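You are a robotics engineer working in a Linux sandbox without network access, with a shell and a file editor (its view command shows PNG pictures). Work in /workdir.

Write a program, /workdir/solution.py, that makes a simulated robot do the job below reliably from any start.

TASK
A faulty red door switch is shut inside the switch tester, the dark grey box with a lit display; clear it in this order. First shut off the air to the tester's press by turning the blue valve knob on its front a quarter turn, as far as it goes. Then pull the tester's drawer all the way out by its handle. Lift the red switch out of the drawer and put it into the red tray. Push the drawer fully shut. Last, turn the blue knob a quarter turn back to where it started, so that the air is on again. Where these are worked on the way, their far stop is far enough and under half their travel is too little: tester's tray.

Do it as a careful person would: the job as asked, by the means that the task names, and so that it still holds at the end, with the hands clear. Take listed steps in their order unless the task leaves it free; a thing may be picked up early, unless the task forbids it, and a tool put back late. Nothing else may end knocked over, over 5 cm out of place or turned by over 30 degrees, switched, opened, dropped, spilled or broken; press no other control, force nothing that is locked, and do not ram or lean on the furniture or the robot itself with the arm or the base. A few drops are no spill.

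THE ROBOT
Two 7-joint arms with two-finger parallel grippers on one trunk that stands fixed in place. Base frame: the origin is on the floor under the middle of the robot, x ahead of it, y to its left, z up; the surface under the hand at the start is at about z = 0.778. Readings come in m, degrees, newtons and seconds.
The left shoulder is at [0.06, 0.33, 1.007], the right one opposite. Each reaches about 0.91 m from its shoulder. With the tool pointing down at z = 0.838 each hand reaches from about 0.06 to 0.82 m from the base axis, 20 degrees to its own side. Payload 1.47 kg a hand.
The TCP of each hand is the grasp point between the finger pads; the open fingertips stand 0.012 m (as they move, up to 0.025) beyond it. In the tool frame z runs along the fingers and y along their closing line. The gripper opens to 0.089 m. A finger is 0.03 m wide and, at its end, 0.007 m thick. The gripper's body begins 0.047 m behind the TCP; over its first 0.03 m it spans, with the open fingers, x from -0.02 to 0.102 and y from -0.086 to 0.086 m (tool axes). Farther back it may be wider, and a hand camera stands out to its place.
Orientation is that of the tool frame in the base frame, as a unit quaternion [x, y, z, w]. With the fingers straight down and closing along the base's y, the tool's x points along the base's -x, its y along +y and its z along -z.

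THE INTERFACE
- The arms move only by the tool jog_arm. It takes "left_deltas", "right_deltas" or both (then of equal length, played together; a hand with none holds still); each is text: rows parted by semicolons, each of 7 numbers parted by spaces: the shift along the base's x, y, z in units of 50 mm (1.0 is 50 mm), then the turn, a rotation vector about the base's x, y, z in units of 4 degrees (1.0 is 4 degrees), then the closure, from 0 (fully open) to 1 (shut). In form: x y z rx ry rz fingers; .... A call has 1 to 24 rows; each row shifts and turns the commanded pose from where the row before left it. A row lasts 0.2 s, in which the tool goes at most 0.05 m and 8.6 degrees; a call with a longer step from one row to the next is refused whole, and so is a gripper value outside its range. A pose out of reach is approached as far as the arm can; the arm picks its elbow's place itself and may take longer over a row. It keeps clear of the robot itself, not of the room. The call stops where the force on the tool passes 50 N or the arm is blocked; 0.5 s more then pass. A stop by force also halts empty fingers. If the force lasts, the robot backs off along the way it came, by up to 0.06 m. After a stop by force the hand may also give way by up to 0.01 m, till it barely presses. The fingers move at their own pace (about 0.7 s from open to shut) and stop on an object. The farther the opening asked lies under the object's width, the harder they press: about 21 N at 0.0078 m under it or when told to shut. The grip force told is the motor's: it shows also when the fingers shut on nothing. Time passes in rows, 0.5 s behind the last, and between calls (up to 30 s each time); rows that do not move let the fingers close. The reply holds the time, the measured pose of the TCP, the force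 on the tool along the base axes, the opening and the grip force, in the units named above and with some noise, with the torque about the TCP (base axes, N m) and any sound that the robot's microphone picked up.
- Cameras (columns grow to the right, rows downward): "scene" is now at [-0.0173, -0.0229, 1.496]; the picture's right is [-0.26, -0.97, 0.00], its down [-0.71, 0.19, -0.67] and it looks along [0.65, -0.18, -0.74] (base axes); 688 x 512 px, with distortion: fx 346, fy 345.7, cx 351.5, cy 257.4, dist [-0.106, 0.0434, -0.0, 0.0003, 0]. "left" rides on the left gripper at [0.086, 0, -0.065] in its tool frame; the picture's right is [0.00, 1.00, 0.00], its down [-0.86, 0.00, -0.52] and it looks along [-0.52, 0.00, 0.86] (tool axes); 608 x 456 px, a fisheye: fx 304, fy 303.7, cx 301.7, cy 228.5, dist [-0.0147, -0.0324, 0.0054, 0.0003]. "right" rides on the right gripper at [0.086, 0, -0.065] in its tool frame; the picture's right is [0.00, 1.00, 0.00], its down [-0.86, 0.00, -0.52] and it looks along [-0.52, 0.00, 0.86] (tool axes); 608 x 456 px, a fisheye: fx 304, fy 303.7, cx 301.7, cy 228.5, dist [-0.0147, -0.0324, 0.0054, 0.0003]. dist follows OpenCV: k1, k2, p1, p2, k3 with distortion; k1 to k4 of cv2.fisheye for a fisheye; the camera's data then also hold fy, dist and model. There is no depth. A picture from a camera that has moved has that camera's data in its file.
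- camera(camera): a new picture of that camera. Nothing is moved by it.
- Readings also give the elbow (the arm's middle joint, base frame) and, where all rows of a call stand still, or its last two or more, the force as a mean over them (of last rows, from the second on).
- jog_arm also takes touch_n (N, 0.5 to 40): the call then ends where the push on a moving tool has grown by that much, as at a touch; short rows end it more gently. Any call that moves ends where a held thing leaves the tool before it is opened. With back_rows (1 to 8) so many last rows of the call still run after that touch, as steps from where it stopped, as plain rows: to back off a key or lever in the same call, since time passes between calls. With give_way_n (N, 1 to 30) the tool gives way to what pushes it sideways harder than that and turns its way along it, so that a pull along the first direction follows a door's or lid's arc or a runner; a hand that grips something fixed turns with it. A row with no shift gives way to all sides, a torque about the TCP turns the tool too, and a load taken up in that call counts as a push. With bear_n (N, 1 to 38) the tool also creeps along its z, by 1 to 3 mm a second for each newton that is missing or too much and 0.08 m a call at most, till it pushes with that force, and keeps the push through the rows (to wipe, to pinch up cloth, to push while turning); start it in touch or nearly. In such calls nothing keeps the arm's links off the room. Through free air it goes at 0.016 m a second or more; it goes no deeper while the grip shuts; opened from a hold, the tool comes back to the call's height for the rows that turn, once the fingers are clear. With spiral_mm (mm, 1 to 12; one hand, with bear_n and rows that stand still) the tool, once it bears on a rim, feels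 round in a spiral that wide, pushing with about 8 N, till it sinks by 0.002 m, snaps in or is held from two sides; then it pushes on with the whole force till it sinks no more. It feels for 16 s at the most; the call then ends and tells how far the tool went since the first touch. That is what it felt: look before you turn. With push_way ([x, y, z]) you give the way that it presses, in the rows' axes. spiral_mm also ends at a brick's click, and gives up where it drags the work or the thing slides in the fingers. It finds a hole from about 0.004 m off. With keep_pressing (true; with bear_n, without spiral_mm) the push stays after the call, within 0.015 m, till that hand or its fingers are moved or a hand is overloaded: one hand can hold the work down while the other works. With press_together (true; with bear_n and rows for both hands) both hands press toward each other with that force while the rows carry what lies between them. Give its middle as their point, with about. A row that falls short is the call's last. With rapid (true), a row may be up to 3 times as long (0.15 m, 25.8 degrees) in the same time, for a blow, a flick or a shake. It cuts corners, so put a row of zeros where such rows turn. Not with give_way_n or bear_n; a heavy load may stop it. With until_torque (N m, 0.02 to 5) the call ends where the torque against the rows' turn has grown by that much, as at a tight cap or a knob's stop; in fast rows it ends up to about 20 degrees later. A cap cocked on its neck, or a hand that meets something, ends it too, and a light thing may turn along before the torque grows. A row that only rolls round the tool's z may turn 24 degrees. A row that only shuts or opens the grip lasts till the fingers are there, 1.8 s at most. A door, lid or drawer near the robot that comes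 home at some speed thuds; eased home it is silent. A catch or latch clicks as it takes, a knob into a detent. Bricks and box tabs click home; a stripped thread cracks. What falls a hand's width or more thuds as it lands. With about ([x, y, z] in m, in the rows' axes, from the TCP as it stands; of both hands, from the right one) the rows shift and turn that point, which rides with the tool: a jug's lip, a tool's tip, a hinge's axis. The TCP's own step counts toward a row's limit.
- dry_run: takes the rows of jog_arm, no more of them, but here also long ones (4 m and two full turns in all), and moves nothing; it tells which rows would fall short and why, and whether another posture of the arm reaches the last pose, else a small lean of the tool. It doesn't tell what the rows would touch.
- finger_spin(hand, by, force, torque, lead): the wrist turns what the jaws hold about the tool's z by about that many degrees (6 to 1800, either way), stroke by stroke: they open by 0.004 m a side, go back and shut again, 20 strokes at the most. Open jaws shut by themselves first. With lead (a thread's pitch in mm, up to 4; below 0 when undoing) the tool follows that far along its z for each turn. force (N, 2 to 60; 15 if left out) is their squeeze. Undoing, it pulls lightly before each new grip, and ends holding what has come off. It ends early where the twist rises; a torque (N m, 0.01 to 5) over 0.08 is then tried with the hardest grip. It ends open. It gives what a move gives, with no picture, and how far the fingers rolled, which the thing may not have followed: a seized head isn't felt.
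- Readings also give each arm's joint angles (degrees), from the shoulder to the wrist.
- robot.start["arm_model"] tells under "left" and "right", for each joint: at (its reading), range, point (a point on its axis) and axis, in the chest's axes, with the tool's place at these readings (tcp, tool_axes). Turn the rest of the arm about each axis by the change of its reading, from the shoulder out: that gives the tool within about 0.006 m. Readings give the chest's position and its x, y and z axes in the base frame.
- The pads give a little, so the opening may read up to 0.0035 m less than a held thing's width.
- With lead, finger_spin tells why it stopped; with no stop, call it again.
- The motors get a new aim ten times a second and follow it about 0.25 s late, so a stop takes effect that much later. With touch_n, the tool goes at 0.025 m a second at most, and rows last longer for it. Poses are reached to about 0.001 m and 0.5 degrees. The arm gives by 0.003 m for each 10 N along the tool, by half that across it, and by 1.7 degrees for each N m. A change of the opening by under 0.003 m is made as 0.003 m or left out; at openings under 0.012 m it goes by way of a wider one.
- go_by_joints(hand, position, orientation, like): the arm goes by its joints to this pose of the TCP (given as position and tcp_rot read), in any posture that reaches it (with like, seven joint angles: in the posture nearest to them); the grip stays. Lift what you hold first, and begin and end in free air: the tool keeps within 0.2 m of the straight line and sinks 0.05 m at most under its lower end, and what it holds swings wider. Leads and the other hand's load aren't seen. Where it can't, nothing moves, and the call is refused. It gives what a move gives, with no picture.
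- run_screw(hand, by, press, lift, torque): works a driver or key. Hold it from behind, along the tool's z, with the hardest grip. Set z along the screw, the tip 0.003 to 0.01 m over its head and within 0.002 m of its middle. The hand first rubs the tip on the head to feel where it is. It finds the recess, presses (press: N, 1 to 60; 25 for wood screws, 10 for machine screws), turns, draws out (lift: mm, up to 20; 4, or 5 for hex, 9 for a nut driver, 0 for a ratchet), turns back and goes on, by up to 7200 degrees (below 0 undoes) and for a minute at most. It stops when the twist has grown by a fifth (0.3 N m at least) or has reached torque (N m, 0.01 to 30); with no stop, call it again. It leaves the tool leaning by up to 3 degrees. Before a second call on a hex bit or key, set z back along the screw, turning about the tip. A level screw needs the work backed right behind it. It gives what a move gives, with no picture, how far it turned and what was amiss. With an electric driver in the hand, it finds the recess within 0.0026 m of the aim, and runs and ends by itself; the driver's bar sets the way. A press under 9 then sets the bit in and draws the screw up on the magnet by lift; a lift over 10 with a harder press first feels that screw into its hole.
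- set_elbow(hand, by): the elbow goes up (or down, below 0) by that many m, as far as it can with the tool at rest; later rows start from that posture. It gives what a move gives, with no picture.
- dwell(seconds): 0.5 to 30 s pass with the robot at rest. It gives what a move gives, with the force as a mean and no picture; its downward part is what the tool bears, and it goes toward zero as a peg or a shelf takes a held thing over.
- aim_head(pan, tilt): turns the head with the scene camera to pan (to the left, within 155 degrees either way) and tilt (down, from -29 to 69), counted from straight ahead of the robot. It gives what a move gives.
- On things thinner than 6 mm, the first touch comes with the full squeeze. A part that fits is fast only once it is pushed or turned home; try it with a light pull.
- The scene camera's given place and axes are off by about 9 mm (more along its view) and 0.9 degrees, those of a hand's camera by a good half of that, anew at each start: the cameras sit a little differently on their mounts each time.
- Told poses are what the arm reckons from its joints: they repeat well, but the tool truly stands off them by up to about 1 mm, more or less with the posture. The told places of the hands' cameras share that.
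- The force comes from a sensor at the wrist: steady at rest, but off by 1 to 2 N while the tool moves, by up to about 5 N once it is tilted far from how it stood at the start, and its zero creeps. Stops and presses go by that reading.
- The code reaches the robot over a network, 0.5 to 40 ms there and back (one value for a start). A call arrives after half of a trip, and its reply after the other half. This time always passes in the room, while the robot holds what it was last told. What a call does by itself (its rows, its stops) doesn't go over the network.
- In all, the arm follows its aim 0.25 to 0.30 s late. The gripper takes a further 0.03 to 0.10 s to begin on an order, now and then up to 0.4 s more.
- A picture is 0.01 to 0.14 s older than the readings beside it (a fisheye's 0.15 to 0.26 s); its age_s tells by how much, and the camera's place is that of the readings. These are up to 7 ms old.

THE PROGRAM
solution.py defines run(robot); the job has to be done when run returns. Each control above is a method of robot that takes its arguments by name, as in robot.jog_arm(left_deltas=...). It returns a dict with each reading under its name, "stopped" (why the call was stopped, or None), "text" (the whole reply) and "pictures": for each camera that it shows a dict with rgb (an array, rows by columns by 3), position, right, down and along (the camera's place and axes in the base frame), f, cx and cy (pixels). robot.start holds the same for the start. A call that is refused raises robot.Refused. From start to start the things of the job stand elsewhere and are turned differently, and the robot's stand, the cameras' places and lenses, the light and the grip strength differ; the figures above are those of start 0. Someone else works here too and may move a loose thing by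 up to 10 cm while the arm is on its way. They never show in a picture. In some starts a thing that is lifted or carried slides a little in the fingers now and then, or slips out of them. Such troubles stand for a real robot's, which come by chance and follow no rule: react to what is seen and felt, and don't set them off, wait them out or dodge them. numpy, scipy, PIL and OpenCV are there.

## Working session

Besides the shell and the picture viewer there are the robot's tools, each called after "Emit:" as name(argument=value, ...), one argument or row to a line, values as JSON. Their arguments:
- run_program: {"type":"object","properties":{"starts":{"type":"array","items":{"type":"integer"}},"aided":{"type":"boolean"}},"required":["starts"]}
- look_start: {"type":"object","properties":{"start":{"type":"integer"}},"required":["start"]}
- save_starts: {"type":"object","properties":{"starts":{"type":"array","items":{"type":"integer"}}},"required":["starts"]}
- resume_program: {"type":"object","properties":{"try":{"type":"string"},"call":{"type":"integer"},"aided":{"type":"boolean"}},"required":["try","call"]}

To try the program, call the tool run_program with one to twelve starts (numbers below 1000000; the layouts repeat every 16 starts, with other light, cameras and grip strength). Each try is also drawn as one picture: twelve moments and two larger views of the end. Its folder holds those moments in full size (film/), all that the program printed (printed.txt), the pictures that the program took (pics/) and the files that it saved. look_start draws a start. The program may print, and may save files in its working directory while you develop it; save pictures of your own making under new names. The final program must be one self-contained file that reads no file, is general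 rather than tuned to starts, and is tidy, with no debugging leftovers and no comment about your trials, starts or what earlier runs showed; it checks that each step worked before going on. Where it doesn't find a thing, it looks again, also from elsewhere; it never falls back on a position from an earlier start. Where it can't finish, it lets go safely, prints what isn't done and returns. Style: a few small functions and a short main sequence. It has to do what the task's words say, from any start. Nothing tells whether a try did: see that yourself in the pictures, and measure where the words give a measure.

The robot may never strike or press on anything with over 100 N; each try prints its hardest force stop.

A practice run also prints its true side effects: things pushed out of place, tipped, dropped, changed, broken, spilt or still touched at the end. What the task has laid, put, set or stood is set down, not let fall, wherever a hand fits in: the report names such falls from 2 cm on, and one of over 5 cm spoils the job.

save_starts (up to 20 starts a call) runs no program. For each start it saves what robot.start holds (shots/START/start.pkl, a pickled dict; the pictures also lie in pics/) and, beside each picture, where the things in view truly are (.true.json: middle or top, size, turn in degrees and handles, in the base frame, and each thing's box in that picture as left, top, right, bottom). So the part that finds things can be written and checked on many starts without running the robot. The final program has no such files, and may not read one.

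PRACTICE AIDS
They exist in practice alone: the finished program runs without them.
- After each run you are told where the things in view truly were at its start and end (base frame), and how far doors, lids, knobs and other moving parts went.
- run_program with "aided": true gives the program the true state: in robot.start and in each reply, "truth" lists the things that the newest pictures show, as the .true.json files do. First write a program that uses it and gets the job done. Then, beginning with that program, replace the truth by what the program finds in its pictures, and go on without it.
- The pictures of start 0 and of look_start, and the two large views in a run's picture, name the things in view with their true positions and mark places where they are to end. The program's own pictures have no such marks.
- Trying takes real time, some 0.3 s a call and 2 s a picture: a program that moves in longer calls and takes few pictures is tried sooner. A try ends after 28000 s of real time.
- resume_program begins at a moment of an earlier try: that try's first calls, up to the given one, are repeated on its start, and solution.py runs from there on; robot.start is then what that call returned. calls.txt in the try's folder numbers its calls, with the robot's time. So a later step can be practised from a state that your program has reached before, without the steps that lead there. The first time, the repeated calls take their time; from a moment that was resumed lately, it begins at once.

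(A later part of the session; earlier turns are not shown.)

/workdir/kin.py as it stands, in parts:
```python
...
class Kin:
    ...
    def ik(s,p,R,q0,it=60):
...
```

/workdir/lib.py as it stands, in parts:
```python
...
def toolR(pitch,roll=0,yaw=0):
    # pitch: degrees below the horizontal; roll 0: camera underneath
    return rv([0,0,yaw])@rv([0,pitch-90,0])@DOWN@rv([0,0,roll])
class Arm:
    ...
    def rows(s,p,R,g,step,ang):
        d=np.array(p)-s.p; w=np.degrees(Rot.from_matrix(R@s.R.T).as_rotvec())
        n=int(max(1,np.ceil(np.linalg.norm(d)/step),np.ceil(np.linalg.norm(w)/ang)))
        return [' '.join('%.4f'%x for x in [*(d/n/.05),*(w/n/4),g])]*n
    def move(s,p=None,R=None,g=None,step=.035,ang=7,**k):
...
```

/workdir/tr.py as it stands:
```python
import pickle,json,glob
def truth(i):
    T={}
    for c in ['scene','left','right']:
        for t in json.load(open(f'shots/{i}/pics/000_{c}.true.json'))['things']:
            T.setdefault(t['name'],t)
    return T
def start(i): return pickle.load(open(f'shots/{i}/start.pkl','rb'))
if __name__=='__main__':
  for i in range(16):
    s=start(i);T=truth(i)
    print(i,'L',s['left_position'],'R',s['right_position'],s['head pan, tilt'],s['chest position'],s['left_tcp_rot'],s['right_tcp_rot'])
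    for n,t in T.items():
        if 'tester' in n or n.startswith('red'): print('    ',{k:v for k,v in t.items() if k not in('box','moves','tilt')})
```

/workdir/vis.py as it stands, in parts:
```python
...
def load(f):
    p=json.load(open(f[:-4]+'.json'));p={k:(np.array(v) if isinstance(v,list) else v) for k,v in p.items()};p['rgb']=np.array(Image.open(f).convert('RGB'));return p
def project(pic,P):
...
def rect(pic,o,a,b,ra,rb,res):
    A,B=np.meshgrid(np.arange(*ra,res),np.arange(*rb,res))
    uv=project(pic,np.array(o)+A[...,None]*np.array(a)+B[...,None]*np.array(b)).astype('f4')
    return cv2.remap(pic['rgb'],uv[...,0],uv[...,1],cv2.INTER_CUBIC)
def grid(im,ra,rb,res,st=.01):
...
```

Emit:
run_program(
  starts=[4,13,9,2,7,5],
  aided=true,
)

```text
start 4: the program ran to its end; ended at 50 s after 31 calls; force stops 0; side effects: none; picture: runs/005_start4/film.png
truly, at the start (base frame, m): tester's air valve middle [0.908, 0.095, 0.968], turned to 90.0 degrees (shut 0.0, open 90.0); tester's tray middle [1.003, 0.197, 0.837], slid to 0.0 (shut 0.0, open 0.19); red reject tray middle [0.457, 0.169, 0.8], turned 41.0 degrees
truly, at the end (base frame, m): tester's air valve middle [0.908, 0.095, 0.968], turned to -0.0 degrees (shut 0.0, open 90.0); tester's tray middle [0.813, 0.197, 0.837], slid to 0.19 (shut 0.0, open 0.19); red master switch middle [0.9, 0.197, 0.846], turned -90.0 degrees; red reject tray middle [0.457, 0.169, 0.8], turned 41.0 degrees; start button middle [0.915, 0.235, 0.968], slid to -0.0 (shut 0.0, open 0.004); count reset button middle [0.915, 0.165, 0.968], slid to -0.0 (shut 0.0, open 0.004); tester's power switch middle [0.908, 0.305, 0.968], turned to 90.0 degrees (shut 0.0, open 90.0); rubber cover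 middle [0.883, 0.197, 0.846], turned -90.0 degrees; covered door switch middle [0.776, 0.293, 0.791], turned -90.0 degrees; rubber cover middle [0.759, 0.293, 0.791], turned -90.0 degrees; cover's boot middle [0.749, 0.307, 0.791], slid to 0.0 (shut 0.0, open 0.004); covered door switch middle [0.731, 0.301, 0.791], turned -90.0 degrees; rubber cover middle [0.714, 0.301, 0.791], turned -90.0 degrees; cover's boot middle [0.704, 0.315, 0.791], slid to 0.0 (shut 0.0, open 0.004); green OK tray middle [0.73, 0.035, 0.802], turned -90.0 degrees; bare door switch middle [0.875, 0.401, 0.801], turned -74.0 degrees
truly, parts that move: tester's air valve turns from 0 (shut) to 90 (open) degrees: 90 at the start, -0 to 90 on the way, -0 at the end; tester's tray slides from 0 (shut) to 190 (open) mm: 0 at the start, 0 to 190 on the way, 190 at the end; start button slides from 0 (shut) to 4 (open) mm: -0 at the start, -0 to -0 on the way, -0 at the end; count reset button slides from 0 (shut) to 4 (open) mm: -0 at the start, -0 to -0 on the way, -0 at the end; tester's power switch turns from 0 (shut) to 90 (open) degrees: 90 at the start, 90 to 90 on the way, 90 at the end; cover's boot slides from 0 (shut) to 4 (open) mm: 0 at the start, 0 to 0 on the way, 0 at the end; switch plunger slides from 0 (shut) to 8 (open) mm: 0 at the start, 0 to 0.1 on the way, 0 at the end; tester's ram slides from 0 (shut) to 27 (open) mm: -0 at the start, -0 to -0 on the way, -0 at the end
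[('red master switch', array([-0.02 , -0.003, -0.122]), -90.0, 90), ('rubber cover', array([-0.037, -0.003, -0.122]), -90.0, 90)]

start 13: the program ran to its end; ended at 46 s after 31 calls; force stops 0; side effects: none; picture: runs/005_start13/film.png
truly, at the start (base frame, m): tester's air valve middle [0.858, 0.145, 0.968], turned to 90.0 degrees (shut 0.0, open 90.0); tester's tray middle [0.953, 0.247, 0.837], slid to 0.0 (shut 0.0, open 0.19); red reject tray middle [0.525, 0.286, 0.802], turned 167.0 degrees; green OK tray middle [0.68, 0.085, 0.802], turned -90.0 degrees; rubber cover middle [0.664, 0.351, 0.791], turned -90.0 degrees; covered door switch middle [0.681, 0.351, 0.791], turned -90.0 degrees; parts scale tare button middle [0.769, -0.125, 0.799], slid to -0.0 (shut 0.0, open 0.002)
truly, at the end (base frame, m): tester's air valve middle [0.858, 0.145, 0.968], turned to -0.0 degrees (shut 0.0, open 90.0); tester's tray middle [0.763, 0.247, 0.837], slid to 0.19 (shut 0.0, open 0.19); red master switch middle [0.85, 0.247, 0.846], turned -90.0 degrees; red reject tray middle [0.525, 0.286, 0.802], turned 167.0 degrees; start button middle [0.865, 0.285, 0.968], slid to -0.0 (shut 0.0, open 0.004); count reset button middle [0.865, 0.215, 0.968], slid to -0.0 (shut 0.0, open 0.004); tester's power switch middle [0.858, 0.355, 0.968], turned to 90.0 degrees (shut 0.0, open 90.0); rubber cover middle [0.833, 0.247, 0.846], turned -90.0 degrees; covered door switch middle [0.726, 0.343, 0.791], turned -90.0 degrees; rubber cover middle [0.709, 0.343, 0.791], turned -90.0 degrees; cover's boot middle [0.699, 0.357, 0.791], slid to 0.0 (shut 0.0, open 0.004); covered door switch middle [0.681, 0.351, 0.791], turned -90.0 degrees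; rubber cover middle [0.664, 0.351, 0.791], turned -90.0 degrees; cover's boot middle [0.654, 0.365, 0.791], slid to 0.0 (shut 0.0, open 0.004); green OK tray middle [0.68, 0.085, 0.802], turned -90.0 degrees; bare door switch middle [0.825, 0.451, 0.801], turned -74.0 degrees
truly, parts that move: tester's air valve turns from 0 (shut) to 90 (open) degrees: 90 at the start, -0 to 90 on the way, -0 at the end; tester's tray slides from 0 (shut) to 190 (open) mm: 0 at the start, 0 to 190 on the way, 190 at the end; parts scale tare button slides from 0 (shut) to 2 (open) mm: -0 at the start, -0 to -0 on the way, -0 at the end; start button slides from 0 (shut) to 4 (open) mm: -0 at the start, -0 to -0 on the way, -0 at the end; count reset button slides from 0 (shut) to 4 (open) mm: -0 at the start, -0 to -0 on the way, -0 at the end; tester's power switch turns from 0 (shut) to 90 (open) degrees: 90 at the start, 90 to 90 on the way, 90 at the end; cover's boot slides from 0 (shut) to 4 (open) mm: 0 at the start, 0 to 0 on the way, 0 at the end; switch plunger slides from 0 (shut) to 8 (open) mm: 0 at the start, 0 to 0.1 on the way, 0 at the end
[('red master switch', array([-0.02 , -0.003, -0.122]), -90.0, 90), ('rubber cover', array([-0.037, -0.003, -0.122]), -90.0, 90)]

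start 9: the program ran to its end; ended at 47 s after 31 calls; force stops 0; side effects: none; picture: runs/005_start9/film.png
truly, at the start (base frame, m): tester's air valve middle [0.758, -0.255, 0.968], turned to 90.0 degrees (shut 0.0, open 90.0); tester's tray middle [0.853, -0.153, 0.837], slid to 0.0 (shut 0.0, open 0.19); red reject tray middle [0.369, -0.187, 0.8], turned 137.0 degrees; rubber cover middle [0.564, -0.049, 0.791], turned -90.0 degrees; covered door switch middle [0.581, -0.049, 0.791], turned -90.0 degrees; rubber cover middle [0.609, -0.057, 0.791], turned -90.0 degrees; covered door switch middle [0.626, -0.057, 0.791], turned -90.0 degrees; bare door switch middle [0.599, 0.158, 0.788], turned -33.0 degrees; bare door switch middle [0.554, 0.231, 0.798], turned -52.0 degrees; tester's power switch middle [0.758, -0.045, 0.968], turned to 90.0 degrees (shut 0.0, open 90.0); bare door switch middle [0.598, 0.199, 0.805], turned -63.0 degrees; bare door switch middle [0.627, 0.2, 0.821], turned 91.0 degrees; bare door switch middle [0.621, 0.221, 0.832], turned 157.0 degrees; bare door switch middle [0.622, 0.213, 0.811], turned -64.0 degrees; bare door switch middle [0.642, 0.166, 0.803], turned 83.0 degrees; bare door switch middle [0.606, 0.203, 0.788], turned 91.0 degrees
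truly, at the end (base frame, m): tester's air valve middle [0.758, -0.255, 0.968], turned to 0.0 degrees (shut 0.0, open 90.0); tester's tray middle [0.663, -0.152, 0.837], slid to 0.19 (shut 0.0, open 0.19); red master switch middle [0.75, -0.153, 0.846], turned -90.0 degrees; red reject tray middle [0.369, -0.187, 0.8], turned 137.0 degrees; start button middle [0.765, -0.115, 0.968], slid to -0.0 (shut 0.0, open 0.004); count reset button middle [0.765, -0.185, 0.968], slid to -0.0 (shut 0.0, open 0.004); tester's power switch middle [0.758, -0.045, 0.968], turned to 90.0 degrees (shut 0.0, open 90.0); rubber cover middle [0.733, -0.153, 0.846], turned -90.0 degrees; covered door switch middle [0.626, -0.057, 0.791], turned -90.0 degrees; rubber cover middle [0.609, -0.057, 0.791], turned -90.0 degrees; cover's boot middle [0.599, -0.043, 0.791], slid to 0.0 (shut 0.0, open 0.004); covered door switch middle [0.581, -0.049, 0.791], turned -90.0 degrees; rubber cover middle [0.564, -0.049, 0.791], turned -90.0 degrees; cover's boot middle [0.554, -0.035, 0.791], slid to 0.0 (shut 0.0, open 0.004); green OK tray middle [0.58, -0.315, 0.802], turned -90.0 degrees; bare door switch middle [0.725, 0.051, 0.801], turned -74.0 degrees
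truly, parts that move: tester's air valve turns from 0 (shut) to 90 (open) degrees: 90 at the start, -0 to 90 on the way, 0 at the end; tester's tray slides from 0 (shut) to 190 (open) mm: 0 at the start, 0 to 190 on the way, 190 at the end; tester's power switch turns from 0 (shut) to 90 (open) degrees: 90 at the start, 90 to 90 on the way, 90 at the end; start button slides from 0 (shut) to 4 (open) mm: -0 at the start, -0 to -0 on the way, -0 at the end; count reset button slides from 0 (shut) to 4 (open) mm: -0 at the start, -0 to -0 on the way, -0 at the end; cover's boot slides from 0 (shut) to 4 (open) mm: 0 at the start, 0 to 0 on the way, 0 at the end; switch plunger slides from 0 (shut) to 8 (open) mm: 0 at the start, 0 to 0 on the way, 0 at the end; tester's ram slides from 0 (shut) to 27 (open) mm: -0 at the start, -0 to -0 on the way, -0 at the end
[('red master switch', array([-0.02 , -0.003, -0.122]), -90.0, 90), ('rubber cover', array([-0.037, -0.003, -0.122]), -90.0, 90)]

start 2: the program ran to its end; ended at 45 s after 31 calls; force stops 0; side effects: none; picture: runs/005_start2/film.png
truly, at the start (base frame, m): tester's air valve middle [0.758, 0.045, 0.968], turned to 90.0 degrees (shut 0.0, open 90.0); tester's tray middle [0.853, 0.148, 0.837], slid to 0.0 (shut 0.0, open 0.19); red reject tray middle [0.379, 0.155, 0.8], turned -160.0 degrees; green OK tray middle [0.58, -0.015, 0.802], turned -90.0 degrees
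truly, at the end (base frame, m): tester's air valve middle [0.758, 0.045, 0.968], turned to -0.0 degrees (shut 0.0, open 90.0); tester's tray middle [0.663, 0.148, 0.837], slid to 0.19 (shut 0.0, open 0.19); red master switch middle [0.75, 0.147, 0.846], turned -90.0 degrees; red reject tray middle [0.379, 0.155, 0.8], turned -160.0 degrees; count reset button middle [0.765, 0.115, 0.968], slid to -0.0 (shut 0.0, open 0.004); start button middle [0.765, 0.185, 0.968], slid to -0.0 (shut 0.0, open 0.004); tester's power switch middle [0.758, 0.255, 0.968], turned to 90.0 degrees (shut 0.0, open 90.0); rubber cover middle [0.733, 0.147, 0.846], turned -90.0 degrees; covered door switch middle [0.626, 0.243, 0.791], turned -90.0 degrees; rubber cover middle [0.609, 0.243, 0.791], turned -90.0 degrees; cover's boot middle [0.599, 0.257, 0.791], slid to 0.0 (shut 0.0, open 0.004); covered door switch middle [0.581, 0.251, 0.791], turned -90.0 degrees; rubber cover middle [0.564, 0.251, 0.791], turned -90.0 degrees; cover's boot middle [0.554, 0.265, 0.791], slid to 0.0 (shut 0.0, open 0.004); green OK tray middle [0.58, -0.015, 0.802], turned -90.0 degrees; bare door switch middle [0.725, 0.351, 0.801], turned -74.0 degrees
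truly, parts that move: tester's air valve turns from 0 (shut) to 90 (open) degrees: 90 at the start, -0 to 90 on the way, -0 at the end; tester's tray slides from 0 (shut) to 190 (open) mm: 0 at the start, 0 to 190 on the way, 190 at the end; count reset button slides from 0 (shut) to 4 (open) mm: -0 at the start, -0 to -0 on the way, -0 at the end; start button slides from 0 (shut) to 4 (open) mm: -0 at the start, -0 to -0 on the way, -0 at the end; tester's power switch turns from 0 (shut) to 90 (open) degrees: 90 at the start, 90 to 90 on the way, 90 at the end; cover's boot slides from 0 (shut) to 4 (open) mm: 0 at the start, 0 to 0 on the way, 0 at the end; switch plunger slides from 0 (shut) to 8 (open) mm: 0 at the start, 0 to 0.1 on the way, 0 at the end; tester's ram slides from 0 (shut) to 27 (open) mm: -0 at the start, -0 to -0 on the way, -0 at the end
[('red master switch', array([-0.02 , -0.003, -0.122]), -90.0, 90), ('rubber cover', array([-0.037, -0.003, -0.122]), -90.0, 90)]

start 7: the program ran to its end; ended at 44 s after 31 calls; force stops 0; side effects: none; picture: runs/005_start7/film.png
truly, at the start (base frame, m): tester's air valve middle [0.808, 0.195, 0.968], turned to 90.0 degrees (shut 0.0, open 90.0); tester's tray middle [0.903, 0.298, 0.837], slid to 0.0 (shut 0.0, open 0.19); red reject tray middle [0.404, 0.077, 0.8], turned 95.0 degrees
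truly, at the end (base frame, m): tester's air valve middle [0.808, 0.195, 0.968], turned to -0.0 degrees (shut 0.0, open 90.0); tester's tray middle [0.713, 0.298, 0.837], slid to 0.19 (shut 0.0, open 0.19); red master switch middle [0.8, 0.297, 0.846], turned -90.0 degrees; red reject tray middle [0.404, 0.077, 0.8], turned 95.0 degrees; start button middle [0.815, 0.335, 0.968], slid to -0.0 (shut 0.0, open 0.004); count reset button middle [0.815, 0.265, 0.968], slid to -0.0 (shut 0.0, open 0.004); tester's power switch middle [0.808, 0.405, 0.968], turned to 90.0 degrees (shut 0.0, open 90.0); rubber cover middle [0.783, 0.297, 0.846], turned -90.0 degrees; covered door switch middle [0.676, 0.393, 0.791], turned -90.0 degrees; rubber cover middle [0.659, 0.393, 0.791], turned -90.0 degrees; cover's boot middle [0.649, 0.407, 0.791], slid to 0.0 (shut 0.0, open 0.004); covered door switch middle [0.631, 0.401, 0.791], turned -90.0 degrees; rubber cover middle [0.614, 0.401, 0.791], turned -90.0 degrees; cover's boot middle [0.604, 0.415, 0.791], slid to 0.0 (shut 0.0, open 0.004); green OK tray middle [0.63, 0.135, 0.802], turned -90.0 degrees; bare door switch middle [0.775, 0.501, 0.801], turned -74.0 degrees
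truly, parts that move: tester's air valve turns from 0 (shut) to 90 (open) degrees: 90 at the start, -0 to 90 on the way, -0 at the end; tester's tray slides from 0 (shut) to 190 (open) mm: 0 at the start, 0 to 190 on the way, 190 at the end; start button slides from 0 (shut) to 4 (open) mm: -0 at the start, -0 to -0 on the way, -0 at the end; count reset button slides from 0 (shut) to 4 (open) mm: -0 at the start, -0 to -0 on the way, -0 at the end; tester's power switch turns from 0 (shut) to 90 (open) degrees: 90 at the start, 90 to 90 on the way, 90 at the end; cover's boot slides from 0 (shut) to 4 (open) mm: 0 at the start, 0 to 0 on the way, 0 at the end; switch plunger slides from 0 (shut) to 8 (open) mm: 0 at the start, 0 to 0 on the way, 0 at the end; tester's ram slides from 0 (shut) to 27 (open) mm: -0 at the start, -0 to -0 on the way, -0 at the end
[('red master switch', array([-0.02 , -0.003, -0.122]), -90.0, 90), ('rubber cover', array([-0.037, -0.003, -0.122]), -90.0, 90)]

start 5: the program ran to its end; ended at 47 s after 31 calls; force stops 0; side effects: none; picture: runs/005_start5/film.png
truly, at the start (base frame, m): tester's air valve middle [0.758, 0.145, 0.968], turned to 90.0 degrees (shut 0.0, open 90.0); tester's tray middle [0.853, 0.247, 0.837], slid to 0.0 (shut 0.0, open 0.19); red reject tray middle [0.295, 0.225, 0.8], turned -138.0 degrees
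truly, at the end (base frame, m): tester's air valve middle [0.758, 0.145, 0.968], turned to -0.0 degrees (shut 0.0, open 90.0); tester's tray middle [0.663, 0.248, 0.837], slid to 0.19 (shut 0.0, open 0.19); red master switch middle [0.75, 0.247, 0.846], turned -90.0 degrees; red reject tray middle [0.295, 0.225, 0.8], turned -138.0 degrees; count reset button middle [0.765, 0.215, 0.968], slid to -0.0 (shut 0.0, open 0.004); start button middle [0.765, 0.285, 0.968], slid to -0.0 (shut 0.0, open 0.004); tester's power switch middle [0.758, 0.355, 0.968], turned to 90.0 degrees (shut 0.0, open 90.0); rubber cover middle [0.733, 0.247, 0.846], turned -90.0 degrees; covered door switch middle [0.626, 0.343, 0.791], turned -90.0 degrees; rubber cover middle [0.609, 0.343, 0.791], turned -90.0 degrees; cover's boot middle [0.599, 0.357, 0.791], slid to 0.0 (shut 0.0, open 0.004); covered door switch middle [0.581, 0.351, 0.791], turned -90.0 degrees; rubber cover middle [0.564, 0.351, 0.791], turned -90.0 degrees; cover's boot middle [0.554, 0.365, 0.791], slid to 0.0 (shut 0.0, open 0.004); green OK tray middle [0.58, 0.085, 0.802], turned -90.0 degrees; bare door switch middle [0.725, 0.451, 0.801], turned -74.0 degrees
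truly, parts that move: tester's air valve turns from 0 (shut) to 90 (open) degrees: 90 at the start, -0 to 90 on the way, -0 at the end; tester's tray slides from 0 (shut) to 190 (open) mm: 0 at the start, 0 to 190 on the way, 190 at the end; count reset button slides from 0 (shut) to 4 (open) mm: -0 at the start, -0 to -0 on the way, -0 at the end; start button slides from 0 (shut) to 4 (open) mm: -0 at the start, -0 to -0 on the way, -0 at the end; tester's power switch turns from 0 (shut) to 90 (open) degrees: 90 at the start, 90 to 90 on the way, 90 at the end; cover's boot slides from 0 (shut) to 4 (open) mm: 0 at the start, 0 to 0 on the way, 0 at the end; switch plunger slides from 0 (shut) to 8 (open) mm: 0 at the start, 0 to 0 on the way, 0 at the end; tester's ram slides from 0 (shut) to 27 (open) mm: -0 at the start, -0 to -0 on the way, -0 at the end
[('red master switch', array([-0.02 , -0.003, -0.122]), -90.0, 90), ('rubber cover', array([-0.037, -0.003, -0.122]), -90.0, 90)]
```

```bash
cd /workdir; cat > pan.py <<'E'
import numpy as np, cv2
from scipy.optimize import least_squares
from scipy.spatial.transform import Rotation as Rot
from vis import load, project
BENCH_Z=.778
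PANEL=(75,82,95)
MARKS=[(-50,-47,120,31,(5,25,10)),(75,-47,74,30,(25,8,5)),(-104,89,67,51,(185,160,30))]+[(u,28.5,57,11,(165,170,170)) for u in(-105,-35,35,105)]
def rv(v): return Rot.from_rotvec(np.radians(v)).as_matrix()
def on_panel(pose,u,v):
    u,v=np.broadcast_arrays(u,v)
    return pose[:3]+np.stack([0*u,-u,-v],-1)/1000@rv([0,0,pose[3]]).T
def sample(pic,P):
    uv=project(pic,P).astype('f4')
    return cv2.remap(pic['rgb'],uv[...,0],uv[...,1],cv2.INTER_LINEAR)
def front_template(res):
    u,v=np.meshgrid(np.arange(-140,141,res),np.arange(-85,146,res))
    im=np.full(u.shape+(3,),PANEL,'u1')
    lit=[(-50,-47,102,20,(130,190,150)),(75,-47,64,15,(170,140,90)),(0,62,130,46,(15,15,15)),(-105,4,24,22,(170,40,35)),(-35,2,20,20,(45,150,80)),(35,2,20,20,(190,160,35)),(105,4,24,22,(35,70,170))]
    for a,b,w,h,c in MARKS+lit: im[(abs(u-a)<=w/2)&(abs(v-b)<=h/2)]=c
    return cv2.GaussianBlur(im,(0,0),1)
def search(pic,xs,y0,span,yaws=(0,),res=4):
    t=front_template(res);best=(-1,None)
    u,v=np.meshgrid(np.arange(-140-span,141+span,res),np.arange(-85-40,146+40,res))
    for yaw in yaws:
      for x in xs:
        pose=np.array([x,y0,BENCH_Z+.19,yaw])
        s=cv2.matchTemplate(cv2.GaussianBlur(sample(pic,on_panel(pose,u,v)),(0,0),.8),t,cv2.TM_CCOEFF_NORMED)
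        _,m,_,(i,j)=cv2.minMaxLoc(s)
        if m>best[0]: best=(m,np.r_[on_panel(pose,i*res-span,j*res-40),yaw])
    return best
def find_marks(pic,pose,reach,dbg=None):
    found=[]
    for n,(a,b,w,h,col) in enumerate(MARKS):
        us,vs=(np.arange(-(s//2)-5-reach,s//2+6+reach) for s in (w,h))
        u,v=np.meshgrid(us,vs)
        P=on_panel(pose,a+u,b+v)
        im=sample(pic,P).astype('f4')
        inner=(slice(reach,-reach),)*2
        depth=np.minimum(w/2-abs(u),h/2-abs(v))[inner][...,None]
        k=np.clip(depth/1.5+.5,0,1)
        t=(k*col+(1-k)*PANEL).astype('f4')
        mask=(depth<(4 if h>20 else 9)).astype('f4')[...,0]
        s=np.nan_to_num(cv2.matchTemplate(im,t,cv2.TM_CCOEFF_NORMED,mask=mask),posinf=0,neginf=0)
        _,m,_,(i,j)=cv2.minMaxLoc(s)
        if dbg is not None: dbg.append(round(m,2))
        if m>.7 and 0<i<2*reach and 0<j<2*reach:
            pk=lambda l,c,r:(l-r)/(2*(l-2*c+r)-1e-9)
            found.append((n,project(pic,on_panel(pose,a+i-reach+pk(*s[j,i-1:i+2]),b+j-reach+pk(*s[j-1:j+2,i])))))
    return found
def remount(pic,m):
    A=np.array([pic['right'],pic['down'],pic['along']]);B=rv(m[3:]).T@A
    return dict(pic,position=pic['position']+m[:3]@A,right=B[0],down=B[1],along=B[2])
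def resid(pics,obs,pose,m,M=None):
    M=np.array([k[:2] for k in MARKS],float) if M is None else M
    return np.concatenate([(project(remount(p,m),on_panel(pose,*M[[n for n,_ in o]].T))-[uv for _,uv in o]).ravel() for p,o in zip(pics,obs) if o])
def fit(pics,pose,m=np.zeros(6),sig=(.004,.004,.005,.5,.5,.5)):
    for reach in (14,6,4):
        obs=[find_marks(remount(p,m),pose,reach) for p in pics]
        r=least_squares(lambda x:np.r_[resid(pics,obs,x[:4],x[4:])/.5,x[4:]/sig],np.r_[pose,m],loss='soft_l1',x_scale=[.001]*3+[.2]+[.001]*3+[.2]*3)
        pose,m=r.x[:4],r.x[4:]
    return pose,m,obs
E
cat > t2.py <<'E'
from pan import *
import tr,glob,time,pickle
np.set_printoptions(precision=1,suppress=True,linewidth=170)
D=[]
for i in [4,13,9,2,7,5]:
    O=np.array(tr.truth(i)["tester's air valve"]['pivot'])+[0,.105,0]
    fs=sorted(glob.glob(f'runs/005_start{i}/pics/*.png'));fs=[f for f in fs if '/000_' not in f]
    P=[load(f) for f in fs];t=time.time()
    s,p=search(P[0],np.arange(.55,1.15,.015),0,700);print(i,'scene',round(s,2),(p[:3]-O)*1e3,time.time()-t)
    s,p=search(P[1],p[0]+np.arange(-.08,.08,.01),p[1],100);print('  hand',round(s,2),(p[:3]-O)*1e3)
    p,m,o=fit(P[1:2],p);print('  1',(p[:3]-O)*1e3,p[3],len(o[0]))
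    for sel in ([1,2,3],[1,2,3,4],[1,2,3,4,5,6]):
        q,m,o=fit([P[j] for j in sel],p);print('  ',sel,(q[:3]-O)*1e3,round(q[3],2),m[:3]*1e3,m[3:],[len(x) for x in o],resid([P[j] for j in sel],o,q,m).std().round(2))
    D.append((O,[{k:v for k,v in P[j].items() if k!='rgb'} for j in sel],o,m))
    if i==4:
      for j in sel:
        d=[];find_marks(remount(P[j],m),q,4,d);print(d)
M0=np.array([k[:2] for k in MARKS],float)
def f(x): return np.concatenate([resid(P,o,np.r_[O,0],x[14+6*k:20+6*k],x[:14].reshape(7,2)) for k,(O,P,o,m) in enumerate(D)])
r=least_squares(f,np.r_[M0.ravel(),np.concatenate([d[3] for d in D])],loss='soft_l1',f_scale=.5,x_scale='jac');print(r.x[:14].reshape(7,2),r.fun.std(),np.median(abs(r.fun)))
E
python3 t2.py
```

```text
4 scene 0.85 [ 20.   4. -24.] 0.3717837333679199
  hand 0.85 [ 0. -0. -4.]
  1 [-3.7 -2.5 -0.9] 0.02469108694751602 6
   [1, 2, 3] [ 2.2 -0.6 -2.4] 0.52 [-0.4 -3.2  5.2] [-0.2  0.5 -0.9] [6, 5, 7] 0.32
   [1, 2, 3, 4] [ 2.9 -0.4 -2.6] 0.12 [-1.3 -3.9  6.4] [-0.2  0.6 -0.7] [6, 5, 7, 5] 0.67
   [1, 2, 3, 4, 5, 6] [-0.2  0.5 -0.8] -0.27 [-2.1  0.6  2.9] [ 0.3  0.5 -0.6] [6, 5, 7, 5, 7, 5] 0.78
[0.98, 0.94, 0.9, 0.64, 0.82, 0.88, 0.79]
[0.94, 0.92, 0.9, 0.52, 0.83, 0.82, 0.55]
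[0.98, 0.91, 0.89, 0.74, 0.82, 0.81, 0.83]
[0.42, 0.85, 0.04, 0.81, 0.84, 0.8, 0.85]
[0.98, 0.92, 0.88, 0.8, 0.83, 0.84, 0.79]
[0.96, 0.45, 0.31, 0.76, 0.92, 0.81, 0.83]
13 scene 0.87 [ 40.  -6. -12.] 0.37464427947998047
  hand 0.85 [-10.   6.   4.]
  1 [-4.2  3.6  0.8] 1.0374387629681232 6
   [1, 2, 3] [ 1.  -1.8 -2.1] 0.56 [5.2 0.2 4.9] [ 0.2  0.4 -0.1] [6, 5, 7] 0.51
   [1, 2, 3, 4] [ 0.9 -1.5 -2.1] 0.3 [ 5.4 -0.2  5.7] [ 0.2  0.3 -0.1] [6, 5, 7, 5] 1.01
   [1, 2, 3, 4, 5, 6] [-0.1 -1.4 -2. ] 0.35 [3.6 0.7 4.7] [0.2 0.7 0.1] [6, 5, 7, 5, 7, 4] 1.22
9 scene 0.87 [-10. -30. -12.] 0.2626216411590576
  hand 0.85 [10.  2. -8.]
  1 [ 6.6 -0.2 -9.4] 0.20088332303252018 6
   [1, 2, 3] [-2.2 -0.9  0.9] 0.36 [  0.3  -1.3 -13.9] [-0.6  0.1 -0. ] [6, 5, 7] 0.31
   [1, 2, 3, 4] [-1.3 -1.   0.6] 0.49 [  0.1  -2.2 -13.5] [-0.7  0.1  0. ] [6, 5, 7, 4] 0.34
   [1, 2, 3, 4, 5, 6] [ 0.8 -1.5 -1.1] 0.59 [  1.8  -4.6 -11.3] [-1.  -0.  -0.2] [6, 5, 7, 4, 7, 4] 0.65
2 scene 0.87 [-10.   2.   8.] 0.2906453609466553
  hand 0.85 [-10.   2.   4.]
  1 [-11.5   0.5   2.7] 0.3196092135647183 6
   [1, 2, 3] [-5.8  2.2  1.4] 0.54 [-0.4 -2.9  4.7] [-0.6  0.2 -0.5] [6, 5, 7] 0.33
   [1, 2, 3, 4] [-5.   1.8  1.2] 0.54 [-1.  -3.5  4.8] [-0.6  0.3 -0.3] [6, 5, 7, 5] 0.54
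   [1, 2, 3, 4, 5, 6] [-3.   1.1 -0.6] 1.01 [ 1.4 -6.   7.8] [-0.9  0.1 -0.7] [6, 5, 7, 4, 7, 5] 0.68
7 scene 0.85 [15. 12.  0.] 0.2608187198638916
  hand 0.86 [  5.   4. -12.]
  1 [  5.5   2.8 -10.6] 0.3926397172885763 6
   [1, 2, 3] [-2.5  0.6 -2.5] 0.67 [  9.2   0.8 -11.5] [ 0.1 -0.9 -0.5] [6, 5, 7] 0.68
   [1, 2, 3, 4] [-3.2  0.8 -2.2] 0.44 [  9.4   1.2 -11.9] [ 0.1 -1.  -0.5] [6, 5, 7, 3] 0.7
   [1, 2, 3, 4, 5, 6] [-3.2  0.4 -1.9] 0.59 [  6.8   0.6 -12.1] [ 0.1 -0.5 -0.2] [6, 5, 7, 3, 7, 4] 0.7
5 scene 0.85 [ 35.  22. -12.] 0.27111363410949707
  hand 0.81 [ 5. -2. -4.]
  1 [ 8.4 -1.4 -5.5] 0.6582822365590484 6
   [1, 2, 3] [-0.2 -1.3 -1.2] 0.57 [ -2.7   3.5 -10. ] [-0.1  0.4  0.2] [6, 5, 7] 0.34
   [1, 2, 3, 4] [-0.5 -1.1 -1.1] 0.37 [-2.6  3.7 -9.9] [-0.   0.3  0.3] [6, 5, 7, 4] 0.41
   [1, 2, 3, 4, 5, 6] [-2.2 -0.2 -1.2] 0.41 [ -1.5   4.1 -10.8] [-0.2  0.1  0. ] [6, 5, 7, 5, 7, 4] 0.75
[[ -50.3  -45.3]
 [  75.1  -46.1]
 [-105.5   90.8]
 [-105.9   30.3]
 [ -35.2   30.1]
 [  35.1   29.7]
 [ 105.5   29.4]] 1.070347847266083 0.515804214197999
```

```bash
cd /workdir; cut -d' ' -f1-60 runs/005_start4/log.txt | sed 's/ T \[[^]]*\]//' | cut -c1-190
```

```text
t 3.4 p [0.2496 0.4506 1.1997] err None None F [-0.1, -0.1, 0.2] w 0.0888 0.0 q [56.1, -61.4, -27.1, 107.8, -29.9, 126.6, -156.6] stop None
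t 8.8 p [0.7101 0.2005 1.0282] err [0.1 0.5 0.2] 0.3 F [-0.2, 0.4, -0.3] w 0.0888 0.1 q [24.1, 22.6, -3.3, 122.4, 30.4, -42.7, -16.6] stop None
t 10.6 p [0.76   0.2006 0.9978] err [ 0.   0.6 -0.2] 0.3 F [0.0, 0.2, -0.2] w 0.0888 0.1 q [53.1, 32.9, -41.4, 102.8, 59.8, -0.5, -33.1] stop None
t 14.3 p [0.7801 0.1685 0.9688] err [ 0.1 -1.5  0.8] 0.4 F [0.2, 0.8, -0.1] w 0.0888 0.2 q [48.7, 50.9, -40.3, 105.7, 18.3, -41.0, -69.8] stop None
t 16.2 p [0.8151 0.0967 0.9664] err [ 0.1  1.7 -1.6] 0.2 F [0.1, 0.7, -0.3] w 0.0309 0.1 q [53.1, 71.1, -46.6, 82.5, 41.3, -38.4, -75.7] stop None
t 18.9 p [0.885  0.0948 0.9676] err [ 0.  -0.2 -0.4] 0.4 F [-0.1, 0.4, -0.5] w 0.0309 0.1 q [44.2, 91.0, -66.5, 50.1, 64.5, -19.1, -79.9] stop None
t 19.8 p [0.8849 0.0945 0.9675] err [-0.1 -0.3 -0.1] 0.1 F [-0.1, 0.1, -0.4] w 0.0081 28.0 q [44.2, 91.0, -66.6, 50.1, 64.5, -19.0, -79.9] stop None
t 24.9 p [0.8849 0.0952 0.9688] err [0.  0.7 1.3] 5.9 F [0.3, 1.3, 0.7] w 0.0081 27.6 q [39.8, 91.2, -60.4, 36.5, 88.0, -19.3, -20.6] stop stopped in row 23 (left hand): the torque grew by t
t 25.9 p [0.8849 0.0952 0.9687] err [ 0.   0.  -0.1] 0.7 F [-0.2, 0.6, -0.6] w 0.0309 0.1 q [39.8, 91.2, -60.3, 36.4, 88.2, -19.3, -20.5] stop None
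t 28.4 p [0.8059 0.0955 0.9692] err [0.9 0.5 1.2] 0.1 F [0.1, 0.6, -0.4] w 0.0309 0.0 q [50.4, 66.4, -38.7, 84.0, 41.4, -42.3, 7.3] stop None
t 32.5 p [0.8099 0.1998 0.8962] err [ 0.2 -0.2 -1.8] 0.2 F [-0.1, 0.5, -0.2] w 0.036 0.1 q [40.9, 53.2, -47.4, 95.4, -32.3, -21.9, -24.3] stop None
t 34.6 p [0.8718 0.1993 0.862 ] err [-0.3 -0.7  0. ] 0.1 F [0.0, 0.3, -0.3] w 0.036 0.1 q [26.3, 62.6, -34.2, 73.5, -34.9, -13.4, -25.5] stop None
t 35.7 p [0.8721 0.2002 0.8624] err [0.3 0.9 0.4] 0.3 F [0.5, 0.6, 0.4] w 0.0096 28.0 q [26.1, 62.6, -34.1, 73.5, -34.9, -13.5, -25.4] stop None
t 38.6 p [0.6966 0.2005 0.8625] err [-0.5  0.3  0.1] 0.2 F [-0.8, 2.7, -0.4] w 0.0096 28.2 q [64.0, 56.1, -63.2, 124.1, -19.7, -38.0, -25.1] stop None
t 40.3 p [0.6818 0.2004 0.8624] err [20.2 -0.1 -0.1] 0.1 F [0.7, 1.4, -0.5] w 0.0096 27.7 q [66.6, 55.6, -64.2, 127.5, -18.5, -39.1, -25.8] stop stopped in row 6 (left hand): the force on th
t 41.2 p [0.6819 0.1992 0.8624] err [ 0.1 -1.2  0. ] 0.4 F [0.2, 0.3, -0.1] w 0.0351 0.0 q [67.0, 55.8, -64.4, 127.4, -18.4, -38.7, -25.9] stop None
t 42.1 p [0.6473 0.1996 0.882 ] err [ 0.   0.4 -0.4] 0.0 F [0.0, 0.5, -0.5] w 0.0351 0.0 q [74.3, 51.3, -69.0, 135.6, -18.3, -39.3, -28.0] stop None
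t 43.4 p [0.6671 0.1997 1.002 ] err [-0.2  0.1  0. ] 0.2 F [0.2, 0.4, -0.4] w 0.0351 0.1 q [81.3, 28.4, -78.9, 130.1, -31.7, -20.2, -33.8] stop None
t 46.5 p [0.7598 0.1999 0.9986] err [-0.2 -0.1  0.6] 0.1 F [0.1, 0.1, 0.1] w 0.0351 0.0 q [-8.9, 33.0, 28.5, 78.9, -27.3, 49.1, -153.6] stop None
t 47.6 p [0.7598 0.1997 0.9982] err [ 0.  -0.2 -0.4] 0.1 F [0.3, 0.0, 0.1] w 0.0888 0.0 q [-8.8, 33.0, 28.4, 78.8, -27.3, 49.1, -153.6] stop None
t 49.5 p [0.83   0.2012 0.9985] err [-0.   1.2  0.5] 0.0 F [-0.2, 0.2, -0.1] w 0.0888 0.0 q [0.0, 53.0, 25.6, 44.5, -28.7, 62.0, -159.8] stop None
```

```bash
cd /workdir; sed -i 's/(-50,-47,120,31/(-50,-46,120,31/; s/(75,-47,74,30/(75,-46,74,30/; s/(-104,89,67,51/(-105,90,67,51/; s/(u,28.5,57,11/(u,30,57,11/; s/sig=(.004,.004,.005,/sig=(.005,.005,.008,/' pan.py
cat > t3.py <<'E'
from pan import *
import tr,glob,time,pickle
np.set_printoptions(precision=1,suppress=True,linewidth=170)
D=[]
for i in [4,13,9,2,7,5]:
    O=np.array(tr.truth(i)["tester's air valve"]['pivot'])+[0,.105,0]
    fs=sorted(glob.glob(f'runs/005_start{i}/pics/*.png'));fs=[f for f in fs if '/000_' not in f]
    P=[load(f) for f in fs][1:7]
    q,m,o=fit(P,np.r_[O,0]);print(i,(q[:3]-O)*1e3,round(q[3],2),m[:3]*1e3,m[3:])
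    if i in(13,2):
      for p,oo in zip(P,o): print('   ',' '.join('%d:%s'%(n,r) for (n,_),r in zip(oo,resid([p],[oo],q,m).reshape(-1,2))))
E
python3 t3.py
```

```text
4 [0.2 0.4 0.3] -0.18 [-1.8 -0.   3. ] [ 0.3  0.5 -0.6]
13 [-0.2 -1.5 -0.7] 0.39 [3.5 0.3 4.1] [0.1 0.7 0.1]
    0:[-1.  -0.5] 1:[-1.1 -0.2] 2:[-0.7 -0.1] 4:[-0.8  0.1] 5:[-1.   0.2] 6:[-1.2  0.1]
    0:[-0.4  0.6] 1:[0.6 1.1] 2:[ 0.4 -0.2] 4:[0.3 0.7] 5:[-0.   0.8]
    0:[-0.1  0.3] 1:[-0.2  0.7] 2:[1.2 0.3] 3:[1.  0.6] 4:[1.  0.4] 5:[1.  0.2] 6:[0.8 0.2]
    1:[-0.8 -3.6] 4:[ 0.1 -2.4] 5:[ 2.3 -3. ] 6:[ 0.7 -3.6]
    0:[ 0.4 -1. ] 1:[ 0.1 -0.1] 2:[ 0.6 -0.6] 3:[ 0.4 -0.6] 4:[ 0.6 -0.2] 5:[ 0.4 -0.1] 6:[-0.3  0. ]
    0:[-1.6  1.1] 4:[-1.5 -0.1] 5:[-3.  -0.4] 6:[-3.8  0.6]
9 [ 1.1 -1.5  0.1] 0.73 [  2.3  -5.2 -11.3] [-1.1 -0.1 -0.2]
2 [-2.7  0.9  0.6] 1.07 [ 1.7 -6.5  7.7] [-1.   0.1 -0.7]
    0:[-0.4  0. ] 1:[-0.3  0.3] 2:[-0.2  0.5] 4:[-0.2  0.8] 5:[-0.2  0.6] 6:[-0.6  0.4]
    0:[-1.4 -0.3] 1:[ 0.  -0.6] 2:[-0.2  0.1] 4:[-0.3  0.1] 5:[-0.1 -0.1]
    0:[-1.3 -1.4] 1:[-0.6 -1.9] 2:[ 0.4 -0.2] 3:[-0.1 -0.4] 4:[ 0.  -1.1] 5:[ 0.1 -2. ] 6:[ 0.1 -1.8]
    1:[-0.2 -1. ] 3:[-1.4  1.4] 4:[-0.7  1. ] 5:[0.4 0.6] 6:[0.4 0.6]
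    0:[ 0.7 -1. ] 1:[1.1 0.2] 2:[ 0.4 -0.5] 3:[ 0.3 -0.4] 4:[ 0.9 -0.2] 5:[ 1.1 -0.1] 6:[0.  0.1]
    0:[0.1 0.4] 3:[0.8 0.7] 4:[0.4 0.3] 5:[0.1 0.2] 6:[-0.1  0.8]
7 [-3.   0.2 -0.6] 0.68 [  7.2   0.2 -12.2] [-0.  -0.5 -0.2]
5 [-2.2 -0.2  0. ] 0.48 [ -1.4   4.  -11.1] [-0.3  0.1  0. ]
```

```bash
cd /workdir; cat > t4.py <<'E'
from pan import *
from vis import *
np.set_printoptions(precision=1,suppress=True,linewidth=170)
O=np.array([.77,-.25,.968])
P=[load(f'runs/004_start0/pics/{n}_right.png') for n in('060','064','056')]
Q=[load(f'runs/003_start0/pics/{n}_right.png') for n in('004','007','009','035')]
q,m,o=fit(P+Q,np.r_[O,0]);print((q[:3]-O)*1e3,m[:3]*1e3,m[3:])
P=[remount(p,m) for p in P]
C=[(305,205),(285,245),(320,140)]
def tri(pts):
    uv=[np.array(c)-55+(np.array(p)-[500*j,0])*110/500-.5 for j,(c,p) in enumerate(zip(C,pts))]
    r=least_squares(lambda X:np.concatenate([project(p,X)-u for p,u in zip(P,uv)]),O-[.05,0,.1]);return (r.x-q[:3])*1e3,r.fun
print('far left',*tri([(125,233),(927,338),(1198,365)]))
print('far right',*tri([(436,233),(588,338),(1200,88)]))
print('near left',*tri([(118,398),(932,185),(1294,403)]))
print('near right',*tri([(445,398),(570,185),(1305,106)]))
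print('near left bottom',*tri([(127,452),(924,93),(1390,382)]))
print('red far left',*tri([(152,92),(900,443),(1140,290)]))
ra,rb=(-.07,.07),(-.03,.13)
ims=[]
for i in (5,4):
  fs=sorted(glob.glob(f'runs/005_start{i}/pics/*.png'));fs=[f for f in fs if '/000_' not in f]
  import tr;O=np.array(tr.truth(i)["tester's air valve"]['pivot'])+[0,.105,0]
  R=[load(f) for f in fs];q,m,o=fit(R[1:7],np.r_[O,0])
  ims+=[R[-1]['rgb'][60:380,100:500]]
  ims+=[grid(rect(remount(R[-1],m),q[:3]-[0,0,.113],[0,-1,0],[-1,0,0],ra,rb,.0005),ra,rb,.0005)]
Image.fromarray(np.hstack([i[:320] for i in ims])).save('pics/v.png')
E
python3 t4.py
```

```text
[-0.   0.1  0.1] [ 5.  -1.4  1.7] [ 0.2 -0.6 -0. ]
far left [ -57.5   21.1 -103.7] [-0.   0.3  0.1  0.4  0.1 -0.2]
far right [ -55.8  -45.9 -104.7] [ 0.7 -0.1  0.3  0.2  0.4  0.5]
near left [ -94.9   20.2 -106.4] [ 0.6 -0.2 -0.   0.3  0.6  0.8]
near right [ -93.3  -45.7 -108.1] [ 0.7 -0.6 -0.5  0.3  0.9  1.3]
near left bottom [ -93.5   20.3 -134.9] [ 0.9 -0.1  0.2  0.5  0.6  0.8]
red far left [  -6.7   17.7 -116.7] [ 0.6 -0.1 -0.1  0.6  0.9  0.8]
```

View /workdir/pics/v.png

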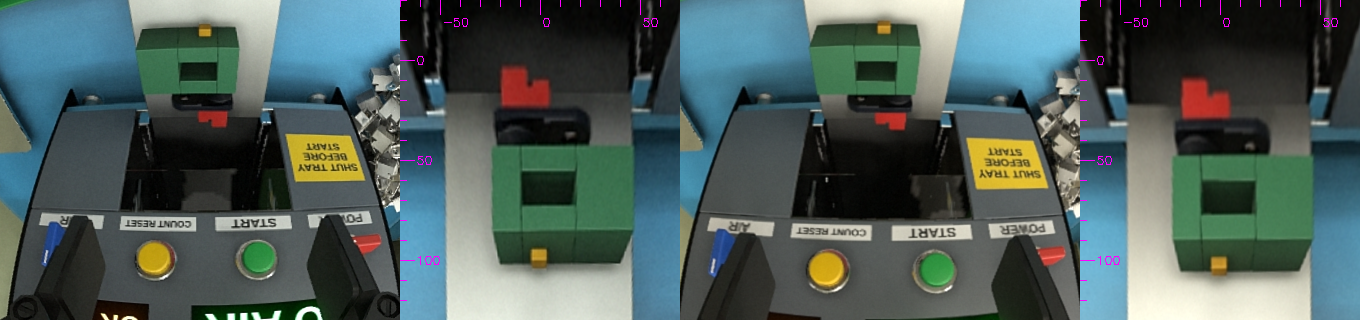

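```bash
cd /workdir; cat > t5.py <<'E'
from kin import *
import tr
np.set_printoptions(precision=3,suppress=True,linewidth=170)
for i in [4,13,5,9]:
    st=tr.start(i);T=tr.truth(i)
    O=np.array(T["tester's air valve"]['pivot'])+[0,.105,0]
    hand='right' if O[1]<0 else 'left'
    K=Kin(st,hand)
    for pitch in (70,65,60,55):
        R=toolR(pitch,0);d=R[:,2];s,c=np.sin(np.radians(pitch)),np.cos(np.radians(pitch))
        gx=-.056+(.018+.017*c)/s
        p=O+[gx,-.003,-.122]-.02*d
        out=[]
        for pp in (p,p+[-.003,0,.035],p+[-.04,0,.1]):
            q,e=K.ik(pp,R,[0,50,20,50,-20,60,-160],200);out.append((np.round(q[3]),round(e*1e3,1)))
        print(i,pitch,round(gx,4),*[(float(a),float(b)) for a,b in out],np.round(q))
E
python3 t5.py
```

```text
4 70 -0.0307 (30.0, 23.7) (30.0, 24.2) (30.0, 7.6) [  12.   62.   -4.   30.   -0.   67. -170.]
4 65 -0.0282 (19.0, 11.9) (30.0, 11.5) (41.0, 0.0) [   4.   57.   18.   41.  -23.   59. -162.]
4 60 -0.0254 (27.0, 0.2) (28.0, 0.2) (55.0, 0.0) [   2.   51.   17.   55.  -25.   47. -158.]
4 55 -0.0221 (46.0, 0.0) (47.0, 0.1) (64.0, 0.0) [   1.   47.   16.   64.  -28.   38. -154.]
13 70 -0.0307 (54.0, 0.0) (53.0, 0.0) (65.0, 0.0) [  -6.   43.   21.   65.  -20.   55. -164.]
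13 65 -0.0282 (64.0, 0.0) (63.0, 0.1) (74.0, 0.0) [  -7.   39.   20.   74.  -22.   46. -161.]
13 60 -0.0254 (71.0, 0.1) (71.0, 0.0) (81.0, 0.1) [  -7.   36.   19.   81.  -24.   37. -159.]
13 55 -0.0221 (76.0, 0.1) (76.0, 0.0) (86.0, 0.0) [  -7.   34.   17.   86.  -27.   28. -155.]
5 70 -0.0307 (94.0, 0.0) (93.0, 0.0) (99.0, 0.0) [ -13.   21.   24.   99.  -16.   43. -161.]
5 65 -0.0282 (99.0, 0.0) (99.0, 0.0) (105.0, 0.0) [ -13.   18.   23.  105.  -18.   35. -159.]
5 60 -0.0254 (103.0, 0.0) (103.0, 0.0) (109.0, 0.0) [ -12.   17.   22.  109.  -22.   27. -156.]
5 55 -0.0221 (106.0, 0.0) (106.0, 0.1) (113.0, 0.0) [ -11.   16.   19.  113.  -27.   19. -151.]
9 70 -0.0307 (88.0, 0.0) (87.0, 0.0) (93.0, 0.0) [  -2.   25.   23.   93.  -21.   47. -150.]
9 65 -0.0282 (93.0, 0.0) (92.0, 0.0) (98.0, 0.0) [  -1.   22.   21.   98.  -24.   39. -147.]
9 60 -0.0254 (97.0, 0.2) (97.0, 0.1) (103.0, 0.0) [  -0.   20.   19.  103.  -29.   31. -143.]
9 55 -0.0221 (100.0, 0.1) (100.0, 0.0) (107.0, 0.1) [   2.   19.   15.  107.  -35.   24. -136.]
```

```bash
cd /workdir; cat lib.py > solution.py; cat >> solution.py <<'E'
def run(robot):
    T={t['name']:t for t in robot.start['truth']}
    O=np.array(T["tester's air valve"]['pivot'])+[0,.105,0]
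    hand='right' if O[1]<0 else 'left'
    a=Arm(robot,hand)
    cam=lambda c=hand: robot.camera(camera=c)
    for pitch in (68,62,56):
        R=toolR(pitch,0);d=R[:,2];s,c=np.sin(np.radians(pitch)),np.cos(np.radians(pitch))
        gx=-.056+(.019+.017*c)/s
        G=O+[gx,-.003,-.122]
        p=G+d*((.008-.015*c)/s-.023)
        r=robot.dry_run(**{hand+'_deltas':';'.join(a.rows(p,R,0,1,100))})
        print(pitch,{k:v for k,v in r.items()})
        if pitch==(56 if O[0]>.9 else 68): break
    a.move(p-.06*d,R,g=.22);cam()
    a.move(p,step=.005,touch_n=4);cam()
    a.move(g=1);cam()
    a.move(a.p+[-.003,0,.04],step=.008);cam()
    a.move(a.p+[-.05,0,.06],step=.015);cam()
    t=np.array(T['red reject tray']['centre'])
    a.move([t[0],t[1],.98],toolR(80,0),step=.025);r=cam();cam('scene')
    for yaw in (-90,-60,-30,30,60,90):
        print(yaw,robot.dry_run(**{hand+'_deltas':';'.join(a.rows(a.p,toolR(80,0,yaw),1,1,200))})['text'][:300])
    a.move([t[0],t[1],.85]);cam()
    a.move([t[0],t[1],.79],step=.004,touch_n=3);cam()
    a.move(g=.25);cam()
    a.move([t[0],t[1],.98]);cam();cam('scene')
E
```

```text
(no output)
```

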